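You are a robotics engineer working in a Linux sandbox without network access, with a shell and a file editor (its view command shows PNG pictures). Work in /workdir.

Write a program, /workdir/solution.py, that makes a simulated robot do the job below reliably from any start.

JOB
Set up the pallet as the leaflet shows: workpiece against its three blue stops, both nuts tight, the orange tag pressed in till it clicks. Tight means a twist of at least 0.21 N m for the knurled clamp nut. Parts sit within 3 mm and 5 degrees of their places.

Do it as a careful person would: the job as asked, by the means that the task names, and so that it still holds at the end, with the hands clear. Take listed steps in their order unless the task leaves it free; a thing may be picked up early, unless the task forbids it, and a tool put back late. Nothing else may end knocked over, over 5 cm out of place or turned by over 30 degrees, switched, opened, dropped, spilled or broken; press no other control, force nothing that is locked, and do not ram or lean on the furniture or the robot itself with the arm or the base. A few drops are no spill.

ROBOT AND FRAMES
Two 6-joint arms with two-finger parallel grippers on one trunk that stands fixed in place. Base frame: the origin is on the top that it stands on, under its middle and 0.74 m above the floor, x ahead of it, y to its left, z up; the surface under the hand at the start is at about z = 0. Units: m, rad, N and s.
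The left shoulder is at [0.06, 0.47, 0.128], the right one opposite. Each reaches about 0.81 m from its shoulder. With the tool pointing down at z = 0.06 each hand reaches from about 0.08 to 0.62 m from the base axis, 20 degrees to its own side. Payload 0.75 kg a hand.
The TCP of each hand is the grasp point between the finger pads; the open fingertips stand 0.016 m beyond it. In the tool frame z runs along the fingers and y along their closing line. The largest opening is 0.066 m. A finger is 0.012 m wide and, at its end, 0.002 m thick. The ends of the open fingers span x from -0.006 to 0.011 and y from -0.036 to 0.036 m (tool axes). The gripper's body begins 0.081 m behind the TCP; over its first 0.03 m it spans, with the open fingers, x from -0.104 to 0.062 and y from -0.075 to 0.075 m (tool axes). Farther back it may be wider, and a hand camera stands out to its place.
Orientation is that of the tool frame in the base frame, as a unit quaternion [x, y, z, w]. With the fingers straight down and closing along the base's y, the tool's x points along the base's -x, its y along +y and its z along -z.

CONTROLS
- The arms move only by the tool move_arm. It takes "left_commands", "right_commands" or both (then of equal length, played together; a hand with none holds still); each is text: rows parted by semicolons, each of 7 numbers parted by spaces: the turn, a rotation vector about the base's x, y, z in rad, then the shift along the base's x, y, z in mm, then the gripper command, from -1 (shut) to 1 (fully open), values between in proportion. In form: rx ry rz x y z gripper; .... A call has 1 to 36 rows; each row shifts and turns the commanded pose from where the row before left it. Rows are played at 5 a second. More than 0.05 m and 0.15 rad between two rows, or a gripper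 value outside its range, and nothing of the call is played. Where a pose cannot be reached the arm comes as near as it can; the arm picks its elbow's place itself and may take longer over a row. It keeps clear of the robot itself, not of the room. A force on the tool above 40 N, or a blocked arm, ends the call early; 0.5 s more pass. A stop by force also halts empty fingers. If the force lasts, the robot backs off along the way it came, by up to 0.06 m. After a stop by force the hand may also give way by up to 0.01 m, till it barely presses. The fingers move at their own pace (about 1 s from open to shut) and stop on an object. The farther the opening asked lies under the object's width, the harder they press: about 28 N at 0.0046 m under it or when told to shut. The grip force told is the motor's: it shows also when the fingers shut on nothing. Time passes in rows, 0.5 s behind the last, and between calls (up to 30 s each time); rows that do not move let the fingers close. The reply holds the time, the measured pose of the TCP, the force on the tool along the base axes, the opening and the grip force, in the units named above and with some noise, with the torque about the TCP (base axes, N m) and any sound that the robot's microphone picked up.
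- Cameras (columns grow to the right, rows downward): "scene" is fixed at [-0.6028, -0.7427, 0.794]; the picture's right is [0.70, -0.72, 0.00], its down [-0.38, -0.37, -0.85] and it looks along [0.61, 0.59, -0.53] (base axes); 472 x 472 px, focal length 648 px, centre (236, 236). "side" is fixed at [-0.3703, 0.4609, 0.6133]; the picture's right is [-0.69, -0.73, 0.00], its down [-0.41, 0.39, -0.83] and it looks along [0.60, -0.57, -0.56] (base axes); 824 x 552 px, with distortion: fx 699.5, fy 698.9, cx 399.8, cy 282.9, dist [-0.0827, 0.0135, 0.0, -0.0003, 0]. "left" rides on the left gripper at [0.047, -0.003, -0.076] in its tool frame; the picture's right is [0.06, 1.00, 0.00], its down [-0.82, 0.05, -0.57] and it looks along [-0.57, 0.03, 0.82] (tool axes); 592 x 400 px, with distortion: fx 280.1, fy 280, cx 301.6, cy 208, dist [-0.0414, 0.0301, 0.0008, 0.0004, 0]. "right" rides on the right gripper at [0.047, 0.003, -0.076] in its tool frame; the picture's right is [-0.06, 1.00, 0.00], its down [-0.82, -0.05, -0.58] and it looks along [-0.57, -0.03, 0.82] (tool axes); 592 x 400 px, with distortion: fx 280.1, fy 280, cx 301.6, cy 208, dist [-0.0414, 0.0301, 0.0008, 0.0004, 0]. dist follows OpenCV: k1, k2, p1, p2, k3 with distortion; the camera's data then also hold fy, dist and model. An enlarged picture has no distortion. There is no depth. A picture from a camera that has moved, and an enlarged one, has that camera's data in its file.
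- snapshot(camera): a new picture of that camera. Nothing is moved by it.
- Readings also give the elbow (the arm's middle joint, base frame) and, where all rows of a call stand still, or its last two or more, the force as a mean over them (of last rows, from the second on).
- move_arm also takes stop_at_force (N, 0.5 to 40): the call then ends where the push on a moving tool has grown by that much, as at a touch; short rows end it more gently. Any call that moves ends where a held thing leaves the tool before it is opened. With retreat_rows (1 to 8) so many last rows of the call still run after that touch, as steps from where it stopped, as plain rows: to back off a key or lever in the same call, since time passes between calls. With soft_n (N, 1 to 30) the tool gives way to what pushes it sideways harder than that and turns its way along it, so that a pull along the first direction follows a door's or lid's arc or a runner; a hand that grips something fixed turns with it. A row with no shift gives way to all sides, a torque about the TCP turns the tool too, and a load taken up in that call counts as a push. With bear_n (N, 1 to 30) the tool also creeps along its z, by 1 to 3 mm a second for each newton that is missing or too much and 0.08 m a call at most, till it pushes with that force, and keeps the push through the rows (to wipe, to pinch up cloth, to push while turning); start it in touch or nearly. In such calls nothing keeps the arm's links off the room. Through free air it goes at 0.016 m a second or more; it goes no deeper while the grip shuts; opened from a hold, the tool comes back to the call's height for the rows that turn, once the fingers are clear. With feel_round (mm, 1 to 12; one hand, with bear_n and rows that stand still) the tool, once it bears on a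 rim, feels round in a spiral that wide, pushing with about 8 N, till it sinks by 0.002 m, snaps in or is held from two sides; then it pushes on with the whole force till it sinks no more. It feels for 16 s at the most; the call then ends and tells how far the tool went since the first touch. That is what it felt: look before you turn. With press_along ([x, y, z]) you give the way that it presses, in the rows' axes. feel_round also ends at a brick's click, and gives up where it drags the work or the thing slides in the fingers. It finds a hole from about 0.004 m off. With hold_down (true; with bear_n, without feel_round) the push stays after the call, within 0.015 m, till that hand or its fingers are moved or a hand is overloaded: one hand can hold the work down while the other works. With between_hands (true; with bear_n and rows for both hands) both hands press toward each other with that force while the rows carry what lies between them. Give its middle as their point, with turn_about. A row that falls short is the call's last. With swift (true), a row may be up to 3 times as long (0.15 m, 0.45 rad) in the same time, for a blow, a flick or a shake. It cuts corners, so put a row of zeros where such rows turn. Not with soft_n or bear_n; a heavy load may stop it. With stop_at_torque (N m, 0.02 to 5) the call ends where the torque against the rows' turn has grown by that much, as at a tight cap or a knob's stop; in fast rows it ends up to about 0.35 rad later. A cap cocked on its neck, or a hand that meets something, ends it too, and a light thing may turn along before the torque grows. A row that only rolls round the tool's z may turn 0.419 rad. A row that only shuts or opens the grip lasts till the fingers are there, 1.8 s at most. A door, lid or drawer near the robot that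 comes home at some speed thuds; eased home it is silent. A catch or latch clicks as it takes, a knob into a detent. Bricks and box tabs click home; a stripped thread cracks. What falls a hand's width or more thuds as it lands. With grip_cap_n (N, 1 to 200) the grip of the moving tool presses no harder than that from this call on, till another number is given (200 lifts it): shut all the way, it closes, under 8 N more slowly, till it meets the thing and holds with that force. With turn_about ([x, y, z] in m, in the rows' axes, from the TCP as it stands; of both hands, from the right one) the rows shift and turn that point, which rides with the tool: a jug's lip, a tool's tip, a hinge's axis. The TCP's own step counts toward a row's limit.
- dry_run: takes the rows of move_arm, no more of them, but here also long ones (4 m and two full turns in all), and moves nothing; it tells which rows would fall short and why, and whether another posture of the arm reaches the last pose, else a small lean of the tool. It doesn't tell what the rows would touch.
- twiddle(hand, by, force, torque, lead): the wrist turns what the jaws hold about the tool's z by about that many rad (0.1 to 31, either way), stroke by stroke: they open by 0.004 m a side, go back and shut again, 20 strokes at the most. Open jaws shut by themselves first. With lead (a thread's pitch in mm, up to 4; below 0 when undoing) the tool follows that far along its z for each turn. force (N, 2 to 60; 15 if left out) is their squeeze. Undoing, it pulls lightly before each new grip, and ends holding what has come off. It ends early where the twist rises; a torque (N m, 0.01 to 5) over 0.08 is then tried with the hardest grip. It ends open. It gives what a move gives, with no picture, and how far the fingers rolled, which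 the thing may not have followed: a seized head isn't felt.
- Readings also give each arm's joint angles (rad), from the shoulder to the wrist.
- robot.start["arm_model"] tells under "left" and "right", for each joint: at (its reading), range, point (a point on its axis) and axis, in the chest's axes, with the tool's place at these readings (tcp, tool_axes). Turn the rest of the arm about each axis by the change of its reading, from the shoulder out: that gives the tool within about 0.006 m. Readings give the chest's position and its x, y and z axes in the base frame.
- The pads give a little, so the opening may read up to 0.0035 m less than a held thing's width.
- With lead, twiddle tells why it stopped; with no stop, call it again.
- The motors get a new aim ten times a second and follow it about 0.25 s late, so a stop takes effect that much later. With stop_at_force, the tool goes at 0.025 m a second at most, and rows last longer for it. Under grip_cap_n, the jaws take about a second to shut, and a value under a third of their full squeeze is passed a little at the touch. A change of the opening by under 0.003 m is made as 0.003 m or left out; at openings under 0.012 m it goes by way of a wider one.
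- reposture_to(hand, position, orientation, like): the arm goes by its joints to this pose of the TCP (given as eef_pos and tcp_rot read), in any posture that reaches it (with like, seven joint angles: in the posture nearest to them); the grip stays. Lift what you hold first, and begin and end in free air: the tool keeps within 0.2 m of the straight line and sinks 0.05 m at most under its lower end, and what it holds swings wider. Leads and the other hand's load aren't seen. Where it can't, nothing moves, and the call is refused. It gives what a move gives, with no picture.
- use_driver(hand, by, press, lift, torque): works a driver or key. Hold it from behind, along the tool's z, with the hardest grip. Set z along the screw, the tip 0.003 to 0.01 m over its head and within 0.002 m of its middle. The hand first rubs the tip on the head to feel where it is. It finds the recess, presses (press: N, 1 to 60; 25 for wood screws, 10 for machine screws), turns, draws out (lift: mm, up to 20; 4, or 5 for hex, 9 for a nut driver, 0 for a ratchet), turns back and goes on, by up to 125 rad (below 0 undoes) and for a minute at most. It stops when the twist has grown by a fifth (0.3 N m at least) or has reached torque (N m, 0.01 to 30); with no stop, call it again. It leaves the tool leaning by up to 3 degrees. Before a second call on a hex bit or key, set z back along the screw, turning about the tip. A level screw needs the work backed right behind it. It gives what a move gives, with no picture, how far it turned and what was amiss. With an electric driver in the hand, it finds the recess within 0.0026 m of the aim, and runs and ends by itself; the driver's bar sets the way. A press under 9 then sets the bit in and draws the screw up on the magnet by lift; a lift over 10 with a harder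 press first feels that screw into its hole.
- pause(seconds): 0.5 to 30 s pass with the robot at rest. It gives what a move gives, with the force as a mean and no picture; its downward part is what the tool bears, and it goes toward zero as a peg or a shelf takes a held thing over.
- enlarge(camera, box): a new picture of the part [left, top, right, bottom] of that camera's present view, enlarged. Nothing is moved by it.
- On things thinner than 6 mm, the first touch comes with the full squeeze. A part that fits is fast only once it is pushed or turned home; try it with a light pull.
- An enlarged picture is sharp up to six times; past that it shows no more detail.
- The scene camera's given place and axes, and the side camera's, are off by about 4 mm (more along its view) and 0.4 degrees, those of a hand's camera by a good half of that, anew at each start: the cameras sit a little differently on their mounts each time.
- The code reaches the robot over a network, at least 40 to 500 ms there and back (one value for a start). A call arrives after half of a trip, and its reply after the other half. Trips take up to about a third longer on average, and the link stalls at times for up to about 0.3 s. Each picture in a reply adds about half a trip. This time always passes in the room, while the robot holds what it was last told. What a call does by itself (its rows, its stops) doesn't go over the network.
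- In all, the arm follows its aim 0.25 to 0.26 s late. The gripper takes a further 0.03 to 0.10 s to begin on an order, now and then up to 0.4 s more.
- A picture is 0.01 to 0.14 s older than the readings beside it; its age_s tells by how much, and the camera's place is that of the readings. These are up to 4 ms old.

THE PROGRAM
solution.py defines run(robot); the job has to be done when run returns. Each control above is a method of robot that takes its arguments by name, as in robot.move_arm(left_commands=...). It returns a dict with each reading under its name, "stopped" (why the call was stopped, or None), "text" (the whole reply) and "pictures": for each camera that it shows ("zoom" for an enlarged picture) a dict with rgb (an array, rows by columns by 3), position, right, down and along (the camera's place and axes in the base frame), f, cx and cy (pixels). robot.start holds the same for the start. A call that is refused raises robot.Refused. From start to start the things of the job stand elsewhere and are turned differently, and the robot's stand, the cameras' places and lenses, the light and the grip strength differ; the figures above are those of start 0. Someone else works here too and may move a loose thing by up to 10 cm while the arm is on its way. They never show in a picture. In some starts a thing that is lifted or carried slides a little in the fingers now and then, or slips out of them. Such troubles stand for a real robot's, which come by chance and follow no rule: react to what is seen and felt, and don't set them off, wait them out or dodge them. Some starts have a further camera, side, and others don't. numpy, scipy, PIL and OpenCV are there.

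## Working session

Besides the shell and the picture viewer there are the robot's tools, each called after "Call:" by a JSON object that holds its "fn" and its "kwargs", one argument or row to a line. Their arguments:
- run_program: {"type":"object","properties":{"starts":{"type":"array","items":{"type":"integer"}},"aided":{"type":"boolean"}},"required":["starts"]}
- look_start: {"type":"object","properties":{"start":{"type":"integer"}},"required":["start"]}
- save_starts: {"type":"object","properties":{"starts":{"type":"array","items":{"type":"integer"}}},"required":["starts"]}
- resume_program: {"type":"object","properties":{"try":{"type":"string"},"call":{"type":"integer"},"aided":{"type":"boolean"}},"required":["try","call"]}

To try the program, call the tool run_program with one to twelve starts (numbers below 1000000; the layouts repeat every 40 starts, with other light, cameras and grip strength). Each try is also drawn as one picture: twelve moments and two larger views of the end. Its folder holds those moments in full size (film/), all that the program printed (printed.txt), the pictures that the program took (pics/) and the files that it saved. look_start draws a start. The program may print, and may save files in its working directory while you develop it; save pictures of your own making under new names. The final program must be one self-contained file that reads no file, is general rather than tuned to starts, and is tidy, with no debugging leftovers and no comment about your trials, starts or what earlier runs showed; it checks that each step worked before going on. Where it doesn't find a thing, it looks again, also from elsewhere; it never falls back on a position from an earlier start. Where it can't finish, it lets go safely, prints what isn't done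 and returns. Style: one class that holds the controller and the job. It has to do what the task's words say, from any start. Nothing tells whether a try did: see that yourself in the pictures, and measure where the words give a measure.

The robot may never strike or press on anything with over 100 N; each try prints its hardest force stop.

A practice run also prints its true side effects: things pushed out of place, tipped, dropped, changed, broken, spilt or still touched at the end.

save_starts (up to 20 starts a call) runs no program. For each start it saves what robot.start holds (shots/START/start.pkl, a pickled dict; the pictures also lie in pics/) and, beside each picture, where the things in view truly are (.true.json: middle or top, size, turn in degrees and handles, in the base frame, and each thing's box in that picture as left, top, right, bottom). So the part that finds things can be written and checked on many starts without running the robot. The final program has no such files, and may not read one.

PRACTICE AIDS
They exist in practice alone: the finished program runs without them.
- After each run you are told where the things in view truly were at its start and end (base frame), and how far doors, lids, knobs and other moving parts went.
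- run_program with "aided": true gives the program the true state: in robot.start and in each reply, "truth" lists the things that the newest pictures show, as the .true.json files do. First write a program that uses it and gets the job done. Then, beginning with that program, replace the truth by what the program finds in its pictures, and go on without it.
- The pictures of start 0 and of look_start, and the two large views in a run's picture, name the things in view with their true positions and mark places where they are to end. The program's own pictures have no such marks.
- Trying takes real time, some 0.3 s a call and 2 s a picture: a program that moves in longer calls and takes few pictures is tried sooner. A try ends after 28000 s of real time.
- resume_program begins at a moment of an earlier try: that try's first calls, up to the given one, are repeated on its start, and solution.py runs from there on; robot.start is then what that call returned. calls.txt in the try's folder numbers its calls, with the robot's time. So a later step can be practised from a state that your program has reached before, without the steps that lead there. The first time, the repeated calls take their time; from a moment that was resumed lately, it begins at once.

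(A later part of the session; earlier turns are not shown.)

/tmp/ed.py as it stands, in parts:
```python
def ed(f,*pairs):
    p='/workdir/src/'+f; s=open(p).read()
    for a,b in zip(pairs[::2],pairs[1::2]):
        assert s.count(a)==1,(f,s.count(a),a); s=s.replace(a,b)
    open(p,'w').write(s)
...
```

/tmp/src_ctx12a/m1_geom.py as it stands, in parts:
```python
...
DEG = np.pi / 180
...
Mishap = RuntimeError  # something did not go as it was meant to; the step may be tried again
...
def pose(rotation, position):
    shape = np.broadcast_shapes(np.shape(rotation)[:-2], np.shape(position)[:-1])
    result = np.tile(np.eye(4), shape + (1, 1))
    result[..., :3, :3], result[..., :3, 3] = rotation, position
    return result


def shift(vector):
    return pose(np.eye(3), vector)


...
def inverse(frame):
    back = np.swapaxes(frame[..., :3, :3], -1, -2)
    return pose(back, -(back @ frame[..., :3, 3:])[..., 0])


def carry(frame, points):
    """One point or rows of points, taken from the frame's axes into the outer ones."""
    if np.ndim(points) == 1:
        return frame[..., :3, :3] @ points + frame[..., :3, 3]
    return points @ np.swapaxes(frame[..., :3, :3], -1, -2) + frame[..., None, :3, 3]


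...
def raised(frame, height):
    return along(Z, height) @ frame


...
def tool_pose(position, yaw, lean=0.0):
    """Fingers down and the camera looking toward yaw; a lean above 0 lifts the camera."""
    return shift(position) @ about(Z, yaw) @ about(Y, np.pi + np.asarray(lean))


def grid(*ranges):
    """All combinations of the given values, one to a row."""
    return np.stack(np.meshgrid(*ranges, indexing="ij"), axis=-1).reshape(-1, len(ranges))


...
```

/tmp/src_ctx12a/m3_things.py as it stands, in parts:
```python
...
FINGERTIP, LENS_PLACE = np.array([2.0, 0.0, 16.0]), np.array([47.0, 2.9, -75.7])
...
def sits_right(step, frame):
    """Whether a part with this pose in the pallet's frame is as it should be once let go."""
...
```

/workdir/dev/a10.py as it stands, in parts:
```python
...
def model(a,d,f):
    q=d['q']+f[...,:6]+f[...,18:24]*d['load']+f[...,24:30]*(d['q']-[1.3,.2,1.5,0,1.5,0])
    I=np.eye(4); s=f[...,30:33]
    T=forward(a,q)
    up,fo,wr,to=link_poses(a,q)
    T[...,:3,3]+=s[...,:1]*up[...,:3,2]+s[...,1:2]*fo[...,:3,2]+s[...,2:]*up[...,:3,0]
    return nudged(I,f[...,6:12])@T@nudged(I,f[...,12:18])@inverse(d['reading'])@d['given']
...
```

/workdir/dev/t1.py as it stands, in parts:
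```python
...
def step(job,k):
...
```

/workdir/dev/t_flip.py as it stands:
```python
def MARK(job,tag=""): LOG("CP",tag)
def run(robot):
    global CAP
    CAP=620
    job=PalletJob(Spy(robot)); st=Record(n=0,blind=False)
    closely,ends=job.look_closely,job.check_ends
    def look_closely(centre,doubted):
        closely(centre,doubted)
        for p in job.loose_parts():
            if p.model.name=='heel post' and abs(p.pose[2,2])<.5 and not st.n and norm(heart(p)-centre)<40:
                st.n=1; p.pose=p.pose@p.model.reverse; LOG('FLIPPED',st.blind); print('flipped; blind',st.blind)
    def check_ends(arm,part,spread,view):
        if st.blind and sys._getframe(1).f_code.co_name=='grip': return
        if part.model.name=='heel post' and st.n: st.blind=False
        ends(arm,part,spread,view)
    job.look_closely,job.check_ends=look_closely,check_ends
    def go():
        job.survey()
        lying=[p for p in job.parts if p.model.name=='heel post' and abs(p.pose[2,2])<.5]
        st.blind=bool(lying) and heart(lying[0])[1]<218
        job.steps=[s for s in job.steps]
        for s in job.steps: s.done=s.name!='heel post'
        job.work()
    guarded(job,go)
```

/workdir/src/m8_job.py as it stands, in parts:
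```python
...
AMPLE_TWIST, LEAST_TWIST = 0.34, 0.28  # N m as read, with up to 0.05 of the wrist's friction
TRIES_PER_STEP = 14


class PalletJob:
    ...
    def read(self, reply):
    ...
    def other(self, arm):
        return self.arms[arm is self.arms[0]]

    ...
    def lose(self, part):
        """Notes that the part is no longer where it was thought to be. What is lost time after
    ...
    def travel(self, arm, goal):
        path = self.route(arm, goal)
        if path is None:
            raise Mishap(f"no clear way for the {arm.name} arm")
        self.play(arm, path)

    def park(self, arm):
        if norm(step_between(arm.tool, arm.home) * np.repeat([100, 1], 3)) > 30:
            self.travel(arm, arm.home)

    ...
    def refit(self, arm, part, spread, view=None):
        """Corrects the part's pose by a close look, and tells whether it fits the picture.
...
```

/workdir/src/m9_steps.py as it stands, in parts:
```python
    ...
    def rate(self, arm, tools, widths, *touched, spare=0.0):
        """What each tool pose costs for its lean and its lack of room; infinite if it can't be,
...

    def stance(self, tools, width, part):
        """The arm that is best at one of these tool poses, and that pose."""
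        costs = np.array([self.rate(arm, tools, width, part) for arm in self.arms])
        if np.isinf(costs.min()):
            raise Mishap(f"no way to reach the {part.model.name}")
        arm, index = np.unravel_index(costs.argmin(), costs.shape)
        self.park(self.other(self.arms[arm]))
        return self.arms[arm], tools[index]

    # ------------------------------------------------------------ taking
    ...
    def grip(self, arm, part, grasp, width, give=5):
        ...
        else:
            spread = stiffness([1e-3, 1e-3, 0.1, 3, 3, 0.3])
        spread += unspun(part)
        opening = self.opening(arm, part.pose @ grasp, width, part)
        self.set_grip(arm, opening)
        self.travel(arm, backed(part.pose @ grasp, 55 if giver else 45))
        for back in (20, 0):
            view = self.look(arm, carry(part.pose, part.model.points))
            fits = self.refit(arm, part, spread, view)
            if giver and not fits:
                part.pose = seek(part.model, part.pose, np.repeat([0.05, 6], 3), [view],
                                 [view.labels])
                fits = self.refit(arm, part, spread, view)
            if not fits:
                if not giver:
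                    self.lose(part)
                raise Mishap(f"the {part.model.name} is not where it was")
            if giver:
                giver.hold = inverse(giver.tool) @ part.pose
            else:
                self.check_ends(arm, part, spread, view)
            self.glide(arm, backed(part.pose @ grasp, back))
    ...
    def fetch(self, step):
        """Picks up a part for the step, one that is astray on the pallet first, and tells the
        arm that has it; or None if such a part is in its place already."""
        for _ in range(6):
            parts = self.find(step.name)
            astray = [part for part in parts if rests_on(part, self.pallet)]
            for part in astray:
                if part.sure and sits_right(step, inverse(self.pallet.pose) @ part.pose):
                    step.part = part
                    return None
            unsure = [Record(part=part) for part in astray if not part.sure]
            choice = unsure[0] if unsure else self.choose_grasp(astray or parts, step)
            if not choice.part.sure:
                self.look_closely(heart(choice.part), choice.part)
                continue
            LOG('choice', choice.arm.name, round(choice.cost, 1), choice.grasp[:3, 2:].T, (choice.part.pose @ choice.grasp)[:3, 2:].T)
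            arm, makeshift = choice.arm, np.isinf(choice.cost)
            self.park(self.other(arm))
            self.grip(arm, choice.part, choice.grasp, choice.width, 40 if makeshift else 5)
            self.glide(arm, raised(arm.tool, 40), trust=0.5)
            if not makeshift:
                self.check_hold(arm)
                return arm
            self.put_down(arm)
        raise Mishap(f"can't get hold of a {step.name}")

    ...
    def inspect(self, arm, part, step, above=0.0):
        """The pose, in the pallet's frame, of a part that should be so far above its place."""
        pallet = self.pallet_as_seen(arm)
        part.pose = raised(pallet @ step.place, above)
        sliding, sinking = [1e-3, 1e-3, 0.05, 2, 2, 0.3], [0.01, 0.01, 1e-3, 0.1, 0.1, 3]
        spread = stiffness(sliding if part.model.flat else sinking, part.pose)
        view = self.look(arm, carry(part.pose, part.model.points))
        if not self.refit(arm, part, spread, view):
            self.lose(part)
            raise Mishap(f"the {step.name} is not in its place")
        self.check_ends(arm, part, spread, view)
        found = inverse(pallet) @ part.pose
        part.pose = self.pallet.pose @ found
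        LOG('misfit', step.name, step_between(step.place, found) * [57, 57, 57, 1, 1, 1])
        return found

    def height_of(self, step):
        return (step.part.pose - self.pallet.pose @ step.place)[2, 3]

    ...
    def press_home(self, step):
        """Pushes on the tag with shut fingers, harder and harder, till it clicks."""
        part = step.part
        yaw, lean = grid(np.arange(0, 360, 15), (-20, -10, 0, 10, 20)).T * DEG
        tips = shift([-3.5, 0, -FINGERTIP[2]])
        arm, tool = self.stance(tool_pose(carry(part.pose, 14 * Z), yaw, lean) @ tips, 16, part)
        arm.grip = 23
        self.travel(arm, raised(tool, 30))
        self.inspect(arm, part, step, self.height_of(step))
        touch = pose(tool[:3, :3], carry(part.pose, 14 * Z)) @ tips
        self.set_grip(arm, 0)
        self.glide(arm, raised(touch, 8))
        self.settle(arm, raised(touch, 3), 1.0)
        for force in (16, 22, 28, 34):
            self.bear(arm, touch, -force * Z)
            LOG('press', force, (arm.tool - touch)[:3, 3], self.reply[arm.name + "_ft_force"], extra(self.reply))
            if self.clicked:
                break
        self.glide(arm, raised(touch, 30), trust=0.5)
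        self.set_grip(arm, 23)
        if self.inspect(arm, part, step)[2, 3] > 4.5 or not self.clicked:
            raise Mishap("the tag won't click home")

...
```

```bash
cd /workdir; cat > /tmp/e.py <<'EOF'
exec(open('dev/ed.py').read())
ed('m9_steps.py',
'''        if not self.refit(arm, part, spread, view):
            self.lose(part)
            raise Mishap(f"the {step.name} is not in its place")
        self.check_ends(arm, part, spread, view)
''','''        fits = self.refit(arm, part, spread, view)
        self.check_ends(arm, part, spread, view)
        if not fits:
            self.lose(part)
            raise Mishap(f"the {step.name} is not in its place")
''',
'''                if part.sure and sits_right(step, inverse(self.pallet.pose) @ part.pose):
                    step.part = part
''','''                if part.sure and sits_right(step, inverse(self.pallet.pose) @ part.pose):
                    if step.name == "heel post":
                        self.inspect(self.stand_over(part, 38)[0], part, step)
                    step.part = part
''',
'''    def stance(self, tools, width, part):
        """The arm that is best at one of these tool poses, and that pose."""
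        costs = np.array([self.rate(arm, tools, width, part) for arm in self.arms])
        if np.isinf(costs.min()):
            raise Mishap(f"no way to reach the {part.model.name}")
        arm, index = np.unravel_index(costs.argmin(), costs.shape)
        self.park(self.other(self.arms[arm]))
        return self.arms[arm], tools[index]
''','''    def stand_over(self, part, height):
        """Takes the hand that is best at it over a fitted part of this height. Tells the arm and
        the tool's pose at which its fingertips would touch the top."""
        yaw, lean = grid(np.arange(0, 360, 15), (-20, -10, 0, 10, 20)).T * DEG
        tools = tool_pose(carry(part.pose, height * Z), yaw, lean) @ TIPS_TO_TOOL
        costs = np.array([self.rate(arm, tools, 16, part) for arm in self.arms])
        if np.isinf(costs.min()):
            raise Mishap(f"no way to reach the {part.model.name}")
        side, index = np.unravel_index(costs.argmin(), costs.shape)
        arm = self.arms[side]
        self.park(self.other(arm))
        arm.grip = 23
        self.travel(arm, raised(tools[index], 30))
        return arm, tools[index]
''',
'''        yaw, lean = grid(np.arange(0, 360, 15), (-20, -10, 0, 10, 20)).T * DEG
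        tips = shift([-3.5, 0, -FINGERTIP[2]])
        arm, tool = self.stance(tool_pose(carry(part.pose, 14 * Z), yaw, lean) @ tips, 16, part)
        arm.grip = 23
        self.travel(arm, raised(tool, 30))
        self.inspect(arm, part, step, self.height_of(step))
        touch = pose(tool[:3, :3], carry(part.pose, 14 * Z)) @ tips
''','''        arm, tool = self.stand_over(part, 14)
        self.inspect(arm, part, step, self.height_of(step))
        touch = pose(tool[:3, :3], carry(part.pose, 14 * Z)) @ TIPS_TO_TOOL
''')
ed('m8_job.py','''TRIES_PER_STEP = 14
''','''TIPS_TO_TOOL = shift([-3.5, 0, -FINGERTIP[2]])
TRIES_PER_STEP = 14
''')
EOF
python3 /tmp/e.py; grep -n "stance" src/*.py; grep -n "heel post" -B1 -A6 src/m2_shapes.py src/m3_things.py | head -60; dev/mk.sh dev/spy.py dev/t_flip.py
```

```text
src/m1_geom.py:75:def resembles(frame, others, angle=20 * DEG, distance=120):
src/m1_geom.py:78:    return (norm(step[..., :3], axis=-1) < angle) & (norm(step[..., 3:], axis=-1) < distance)
src/m5_room.py:53:def distance_to(pieces, points):
src/m5_room.py:60:    """For each pose of the shape, its least distance from the things, up to what is enough."""
src/m5_room.py:64:        index = np.nonzero((least > 0) & (distance_to(model.pieces, carry(backs, carry(
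src/m5_room.py:74:                near = distance_to(other.pieces, centres) < item.radius + least[index]
src/m5_room.py:81:                        gaps = distance_to([item], carry(back[near], close)).min(axis=1)
src/m5_room.py:116:    gaps += [distance_to(thing.model.pieces, carry(inverse(thing.pose), points)) - 50
src/m6_find.py:30:        gaps = distance_to(thing.model.pieces, carry(inverse(thing.pose), points))
src/m6_find.py:124:            gap = distance_to(thing.model.pieces[:1], carry(inverse(thing.pose), heart(part))) - 4
src/m6_find.py:190:    return distance_to(board.model.pieces[:1], under) < 0
src/m8_job.py:250:    def viewpoints(self, arm, targets, count, distance):
src/m8_job.py:255:        eyes = targets[self.dice.integers(len(targets), size=700)] - sight * far[:, None] * distance
src/m8_job.py:265:        worth = in_view * np.minimum(1, distance * 1.1 / norm(local, axis=-1)) ** 2
src/m8_job.py:276:    def tour(self, arm, targets, count, distance=240):
src/m8_job.py:280:        for tool in self.viewpoints(arm, targets, count, distance):
src/m9_steps.py:22:        cost += 2.5 * (distance_to(self.pallet.model.pieces[1:], sight).min(axis=1) < 6)
src/m9_steps.py:29:        off_pallet = distance_to(self.pallet.model.pieces[:1], carry(tools, 40 * X) * [1, 1, 0])
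src/m3_things.py-101-                   [(8 * Z, 20, 4.5), (9.5 * Z, 20, 4), by_shank], creases((10, 12.5), (8.5, 14))),
src/m3_things.py:102:        part_shape("heel post", BLACK,
src/m3_things.py-103-                   [disc(BLACK, 9, 0, 38, 0.4, 0.6), disc(METAL, 4, 38, 47, 0, 1.5), shank()],
src/m3_things.py-104-                   [(height * Z, 18, depth) for height, depth in ((28, 9), (29, 5), (9, 5))]),
src/m3_things.py-105-        part_shape("nut", BLACK, [disc(BLACK, 14.9, 6, 18, 0.8, 1), disc(BLACK, 10, 0, 6)],
src/m3_things.py-106-                   [(12 * Z, 30, 6)], [mark(OTHER, circle(6), 18, trust=0.3)]),
src/m3_things.py-107-        part_shape("washer", METAL, [disc(METAL, 13, 4.5, 5, 0, 0.5), disc(OTHER, 13, 0, 4.5, 0.5)],
src/m3_things.py-108-                   [(3 * Z, 26, 1.5), (2.5 * Z, 26, 6)], [mark(OTHER, circle(5.8), 5, trust=0.3)]))}
--
src/m3_things.py-118-             ("datum ball", [(7, 5), (1, 1)], 0, 0, 12, 0, 0),
src/m3_things.py:119:             ("heel post", [(5, 1), (3, 1)], 0, 0, 12, 0, 0),
src/m3_things.py-120-             ("workpiece", [(4 - 2 / PITCH, 3 + 23 / PITCH)], 14, 0, 0, 0, 0),
src/m3_things.py-121-             ("strap", [(5, 2), (3, 2)], 38, 90, 32, 0, 0),
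src/m3_things.py-122-             ("washer", [(5, 2), (3, 2)], 50, 0, 20, 6, 0),
src/m3_things.py-123-             ("nut", [(5, 2), (3, 2)], 55, 0, 15, 9, 9),
src/m3_things.py-124-             ("tag", [(7, 1)], 0, 0, 12, 3, 2)) for hole in holes]
src/m3_things.py-125-
```

```bash
cd /workdir; sed -i 's/self.stand_over(part, 38)/self.stand_over(part, 47)/' src/m9_steps.py; dev/mk.sh dev/spy.py dev/t_flip.py; grep -n "FINGERTIP =" src/*.py
```

```text
(no output)
```

Call:
{"fn": "run_program", "kwargs": {
  "starts": [28,12]
}}

```text
start 28: the program ran to its end; ended at 381 s after 192 calls; force stops 0; side effects: none; picture: runs/055_start28/film.png
truly, at the start (base frame, m): grid pallet middle [0.145, -0.04, 0.047], turned -90.0 degrees; rest pad middle [0.106, 0.224, 0.022], turned -93.0 degrees; rest pad middle [0.103, 0.178, 0.022], turned -93.0 degrees; rest pad middle [0.1, 0.132, 0.022], turned -93.0 degrees; stop pin middle [0.197, 0.219, 0.031], turned -93.0 degrees; stop pin middle [0.238, 0.077, 0.008], turned 16.0 degrees; stop pin middle [0.192, 0.127, 0.031], turned -93.0 degrees; heel post middle [0.309, 0.203, 0.009], turned -94.0 degrees; heel post middle [0.241, 0.17, 0.038], turned -93.0 degrees; datum ball middle [0.152, 0.221, 0.031], turned -93.0 degrees; datum ball middle [0.149, 0.176, 0.031], turned -93.0 degrees; aluminium workpiece middle [0.209, -0.274, 0.025], turned -93.0 degrees; strap clamp middle [0.111, -0.25, 0.019], turned -93.0 degrees; thick washer middle [0.044, -0.214, 0.023], turned -93.0 degrees; strap clamp middle [0.109, -0.29, 0.019], turned -93.0 degrees; thick washer middle [0.038, -0.318, 0.023], turned -93.0 degrees
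truly, at the end (base frame, m): grid pallet middle [0.145, -0.04, 0.047], turned -90.0 degrees; rest pad middle [0.106, 0.224, 0.022], turned -93.0 degrees; rest pad middle [0.103, 0.178, 0.022], turned -93.0 degrees; rest pad middle [0.1, 0.132, 0.022], turned -93.0 degrees; stop pin middle [0.197, 0.219, 0.031], turned -93.0 degrees; stop pin middle [0.238, 0.077, 0.008], turned 16.0 degrees; stop pin middle [0.192, 0.127, 0.031], turned -93.0 degrees; heel post middle [0.085, -0.01, 0.042], turned -137.0 degrees; heel post middle [0.085, -0.07, 0.042], turned -166.0 degrees; datum ball middle [0.152, 0.221, 0.031], turned -93.0 degrees; datum ball middle [0.149, 0.176, 0.031], turned -93.0 degrees; aluminium workpiece middle [0.209, -0.274, 0.025], turned -93.0 degrees; strap clamp middle [0.111, -0.25, 0.019], turned -93.0 degrees; thick washer middle [0.044, -0.214, 0.023], turned -93.0 degrees; strap clamp middle [0.109, -0.29, 0.019], turned -93.0 degrees; thick washer middle [0.038, -0.318, 0.023], turned -93.0 degrees
flipped; blind True
carry out: the heel post is the other way round
The pallet is set up.

start 12: the program ran to its end; ended at 347 s after 210 calls; force stops 0; side effects: none; picture: runs/055_start12/film.png
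truly, at the start (base frame, m): grid pallet middle [0.145, -0.04, 0.047], turned -90.0 degrees; rest pad middle [0.106, 0.221, 0.022], turned -90.0 degrees; rest pad middle [0.106, 0.175, 0.022], turned -90.0 degrees; rest pad middle [0.03, 0.176, 0.013], turned -5.0 degrees; stop pin middle [0.278, 0.246, 0.022], turned -127.0 degrees; stop pin middle [0.198, 0.175, 0.031], turned -90.0 degrees; stop pin middle [0.245, 0.073, 0.008], turned 179.0 degrees; heel post middle [0.306, 0.208, 0.009], turned -88.0 degrees; heel post middle [0.244, 0.175, 0.038], turned -90.0 degrees; datum ball middle [0.152, 0.221, 0.031], turned -90.0 degrees; datum ball middle [0.152, 0.175, 0.031], turned -90.0 degrees; aluminium workpiece middle [0.258, -0.295, 0.025], turned -103.0 degrees; strap clamp middle [0.166, -0.252, 0.019], turned -103.0 degrees; thick washer middle [0.106, -0.205, 0.023], turned -103.0 degrees; strap clamp middle [0.157, -0.291, 0.019], turned -103.0 degrees; thick washer middle [0.082, -0.306, 0.023], turned -103.0 degrees
truly, at the end (base frame, m): grid pallet middle [0.145, -0.04, 0.047], turned -90.0 degrees; rest pad middle [0.106, 0.221, 0.022], turned -90.0 degrees; rest pad middle [0.106, 0.175, 0.022], turned -90.0 degrees; rest pad middle [0.03, 0.176, 0.013], turned -5.0 degrees; stop pin middle [0.278, 0.246, 0.022], turned -127.0 degrees; stop pin middle [0.198, 0.175, 0.031], turned -90.0 degrees; stop pin middle [0.245, 0.073, 0.008], turned 179.0 degrees; heel post middle [0.085, -0.01, 0.042], turned 151.0 degrees; heel post middle [0.085, -0.07, 0.042], turned 167.0 degrees; datum ball middle [0.152, 0.221, 0.031], turned -90.0 degrees; datum ball middle [0.152, 0.175, 0.031], turned -90.0 degrees; aluminium workpiece middle [0.258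, -0.295, 0.025], turned -103.0 degrees; strap clamp middle [0.166, -0.252, 0.019], turned -103.0 degrees; thick washer middle [0.106, -0.205, 0.023], turned -103.0 degrees; strap clamp middle [0.157, -0.291, 0.019], turned -103.0 degrees; thick washer middle [0.082, -0.306, 0.023], turned -103.0 degrees
flipped; blind True
carry out: the heel post is not to be made out in the fingers
carry out: the heel post is the other way round
The pallet is set up.
```

```bash
cd /workdir; grep -l "heel post" runs/04[5-9]*/printed.txt runs/05[0-2]*/printed.txt | while read f; do echo "$f: $(grep 'heel post' $f | tr '\n' '|')"; done; cat dev/final.py | head -40
```

```text
runs/047_start41/printed.txt: carry out: the heel post is not where it was|
runs/047_start45/printed.txt: carry out: the heel post is not where it was|
runs/048_start60/printed.txt: recover: the heel post has slipped out|
runs/049_start105/printed.txt: recover: the heel post has slipped out|
runs/051_start141/printed.txt: recover: the heel post has slipped out|recover: the heel post has slipped out|
import ast,glob
s=''.join(open(f).read() for f in sorted(glob.glob('/workdir/src/m*.py')))+'\n\ndef run(robot):\n    PalletJob(robot).work()\n'
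drop=set()
for n in ast.walk(ast.parse(s)):
    if isinstance(n,ast.Expr) and isinstance(n.value,ast.Call) and getattr(n.value.func,'id','') in('LOG','MARK'): drop|=set(range(n.lineno,n.end_lineno+1))
s=''.join(l for k,l in enumerate(s.splitlines(True),1) if k not in drop); ast.parse(s)
assert 'LOG' not in s and 'MARK' not in s and 'traceback' not in s
open('/workdir/solution.py','w').write(s)
print(len(s.splitlines()),'lines')
for k,l in enumerate(s.splitlines(),1):
    if len(l)>100: print(k,len(l),l.strip())
```

```bash
cd /workdir; python3 dev/final.py; cp solution.py dev/final_v3.py; python3 -m pyflakes solution.py 2>&1 | head; python3 - <<'EOF'
import importlib.util
s=importlib.util.spec_from_file_location('s','/workdir/solution.py'); m=importlib.util.module_from_spec(s); s.loader.exec_module(m); print(m.TIPS_TO_TOOL, m.run)
EOF
diff dev/final_v2.py solution.py
```

```text
2141 lines
python3.13: No module named pyflakes
[[  1.    0.    0.   -3.5]
 [  0.    1.    0.    0. ]
 [  0.    0.    1.  -16. ]
 [  0.    0.    0.    1. ]] <function run at 0x7f0261d107c0>
863c863
< def leaflet_shape(width=440):
---
> def leaflet_shape(width=426):
1152a1153
> TIPS_TO_TOOL = shift([-3.5, 0, -FINGERTIP[2]])
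1440a1442,1451
>     def check_ends(self, arm, part, spread, view):
>         """The two ends of a heel post look alike from afar. Once it is fitted to a close view,
>         it is tried end for end as well, and left so if that fits clearly better."""
>         if part.model.name == "heel post":
>             seen, support, part.pose = part.pose, part.support, part.pose @ part.model.reverse
>             if self.refit(arm, part, spread, view) and part.support > support + 0.05:
>                 part.sure = True
>                 raise Mishap("the heel post is the other way round")
>             part.pose = seen
> 
1711,1713c1722,1727
<     def stance(self, tools, width, part):
<         """The arm that is best at one of these tool poses, and that pose."""
<         costs = np.array([self.rate(arm, tools, width, part) for arm in self.arms])
---
>     def stand_over(self, part, height):
>         """Takes the hand that is best at it over a fitted part of this height. Tells the arm and
>         the tool's pose at which its fingertips would touch the top."""
>         yaw, lean = grid(np.arange(0, 360, 15), (-20, -10, 0, 10, 20)).T * DEG
>         tools = tool_pose(carry(part.pose, height * Z), yaw, lean) @ TIPS_TO_TOOL
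>         costs = np.array([self.rate(arm, tools, 16, part) for arm in self.arms])
1716,1718c1730,1735
<         arm, index = np.unravel_index(costs.argmin(), costs.shape)
<         self.park(self.other(self.arms[arm]))
<         return self.arms[arm], tools[index]
---
>         side, index = np.unravel_index(costs.argmin(), costs.shape)
>         arm = self.arms[side]
>         self.park(self.other(arm))
>         arm.grip = 23
>         self.travel(arm, raised(tools[index], 30))
>         return arm, tools[index]
1751a1769,1770
>             else:
>                 self.check_ends(arm, part, spread, view)
1807a1827,1828
>                     if step.name == "heel post":
>                         self.inspect(self.stand_over(part, 47)[0], part, step)
1927c1948,1952
<         if not self.refit(arm, part, stiffness(sliding if part.model.flat else sinking, part.pose)):
---
>         spread = stiffness(sliding if part.model.flat else sinking, part.pose)
>         view = self.look(arm, carry(part.pose, part.model.points))
>         fits = self.refit(arm, part, spread, view)
>         self.check_ends(arm, part, spread, view)
>         if not fits:
2036,2040c2061
<         yaw, lean = grid(np.arange(0, 360, 15), (-20, -10, 0, 10, 20)).T * DEG
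<         tips = shift([-3.5, 0, -FINGERTIP[2]])
<         arm, tool = self.stance(tool_pose(carry(part.pose, 14 * Z), yaw, lean) @ tips, 16, part)
<         arm.grip = 23
<         self.travel(arm, raised(tool, 30))
---
>         arm, tool = self.stand_over(part, 14)
2042c2063
<         touch = pose(tool[:3, :3], carry(part.pose, 14 * Z)) @ tips
---
>         touch = pose(tool[:3, :3], carry(part.pose, 14 * Z)) @ TIPS_TO_TOOL
```

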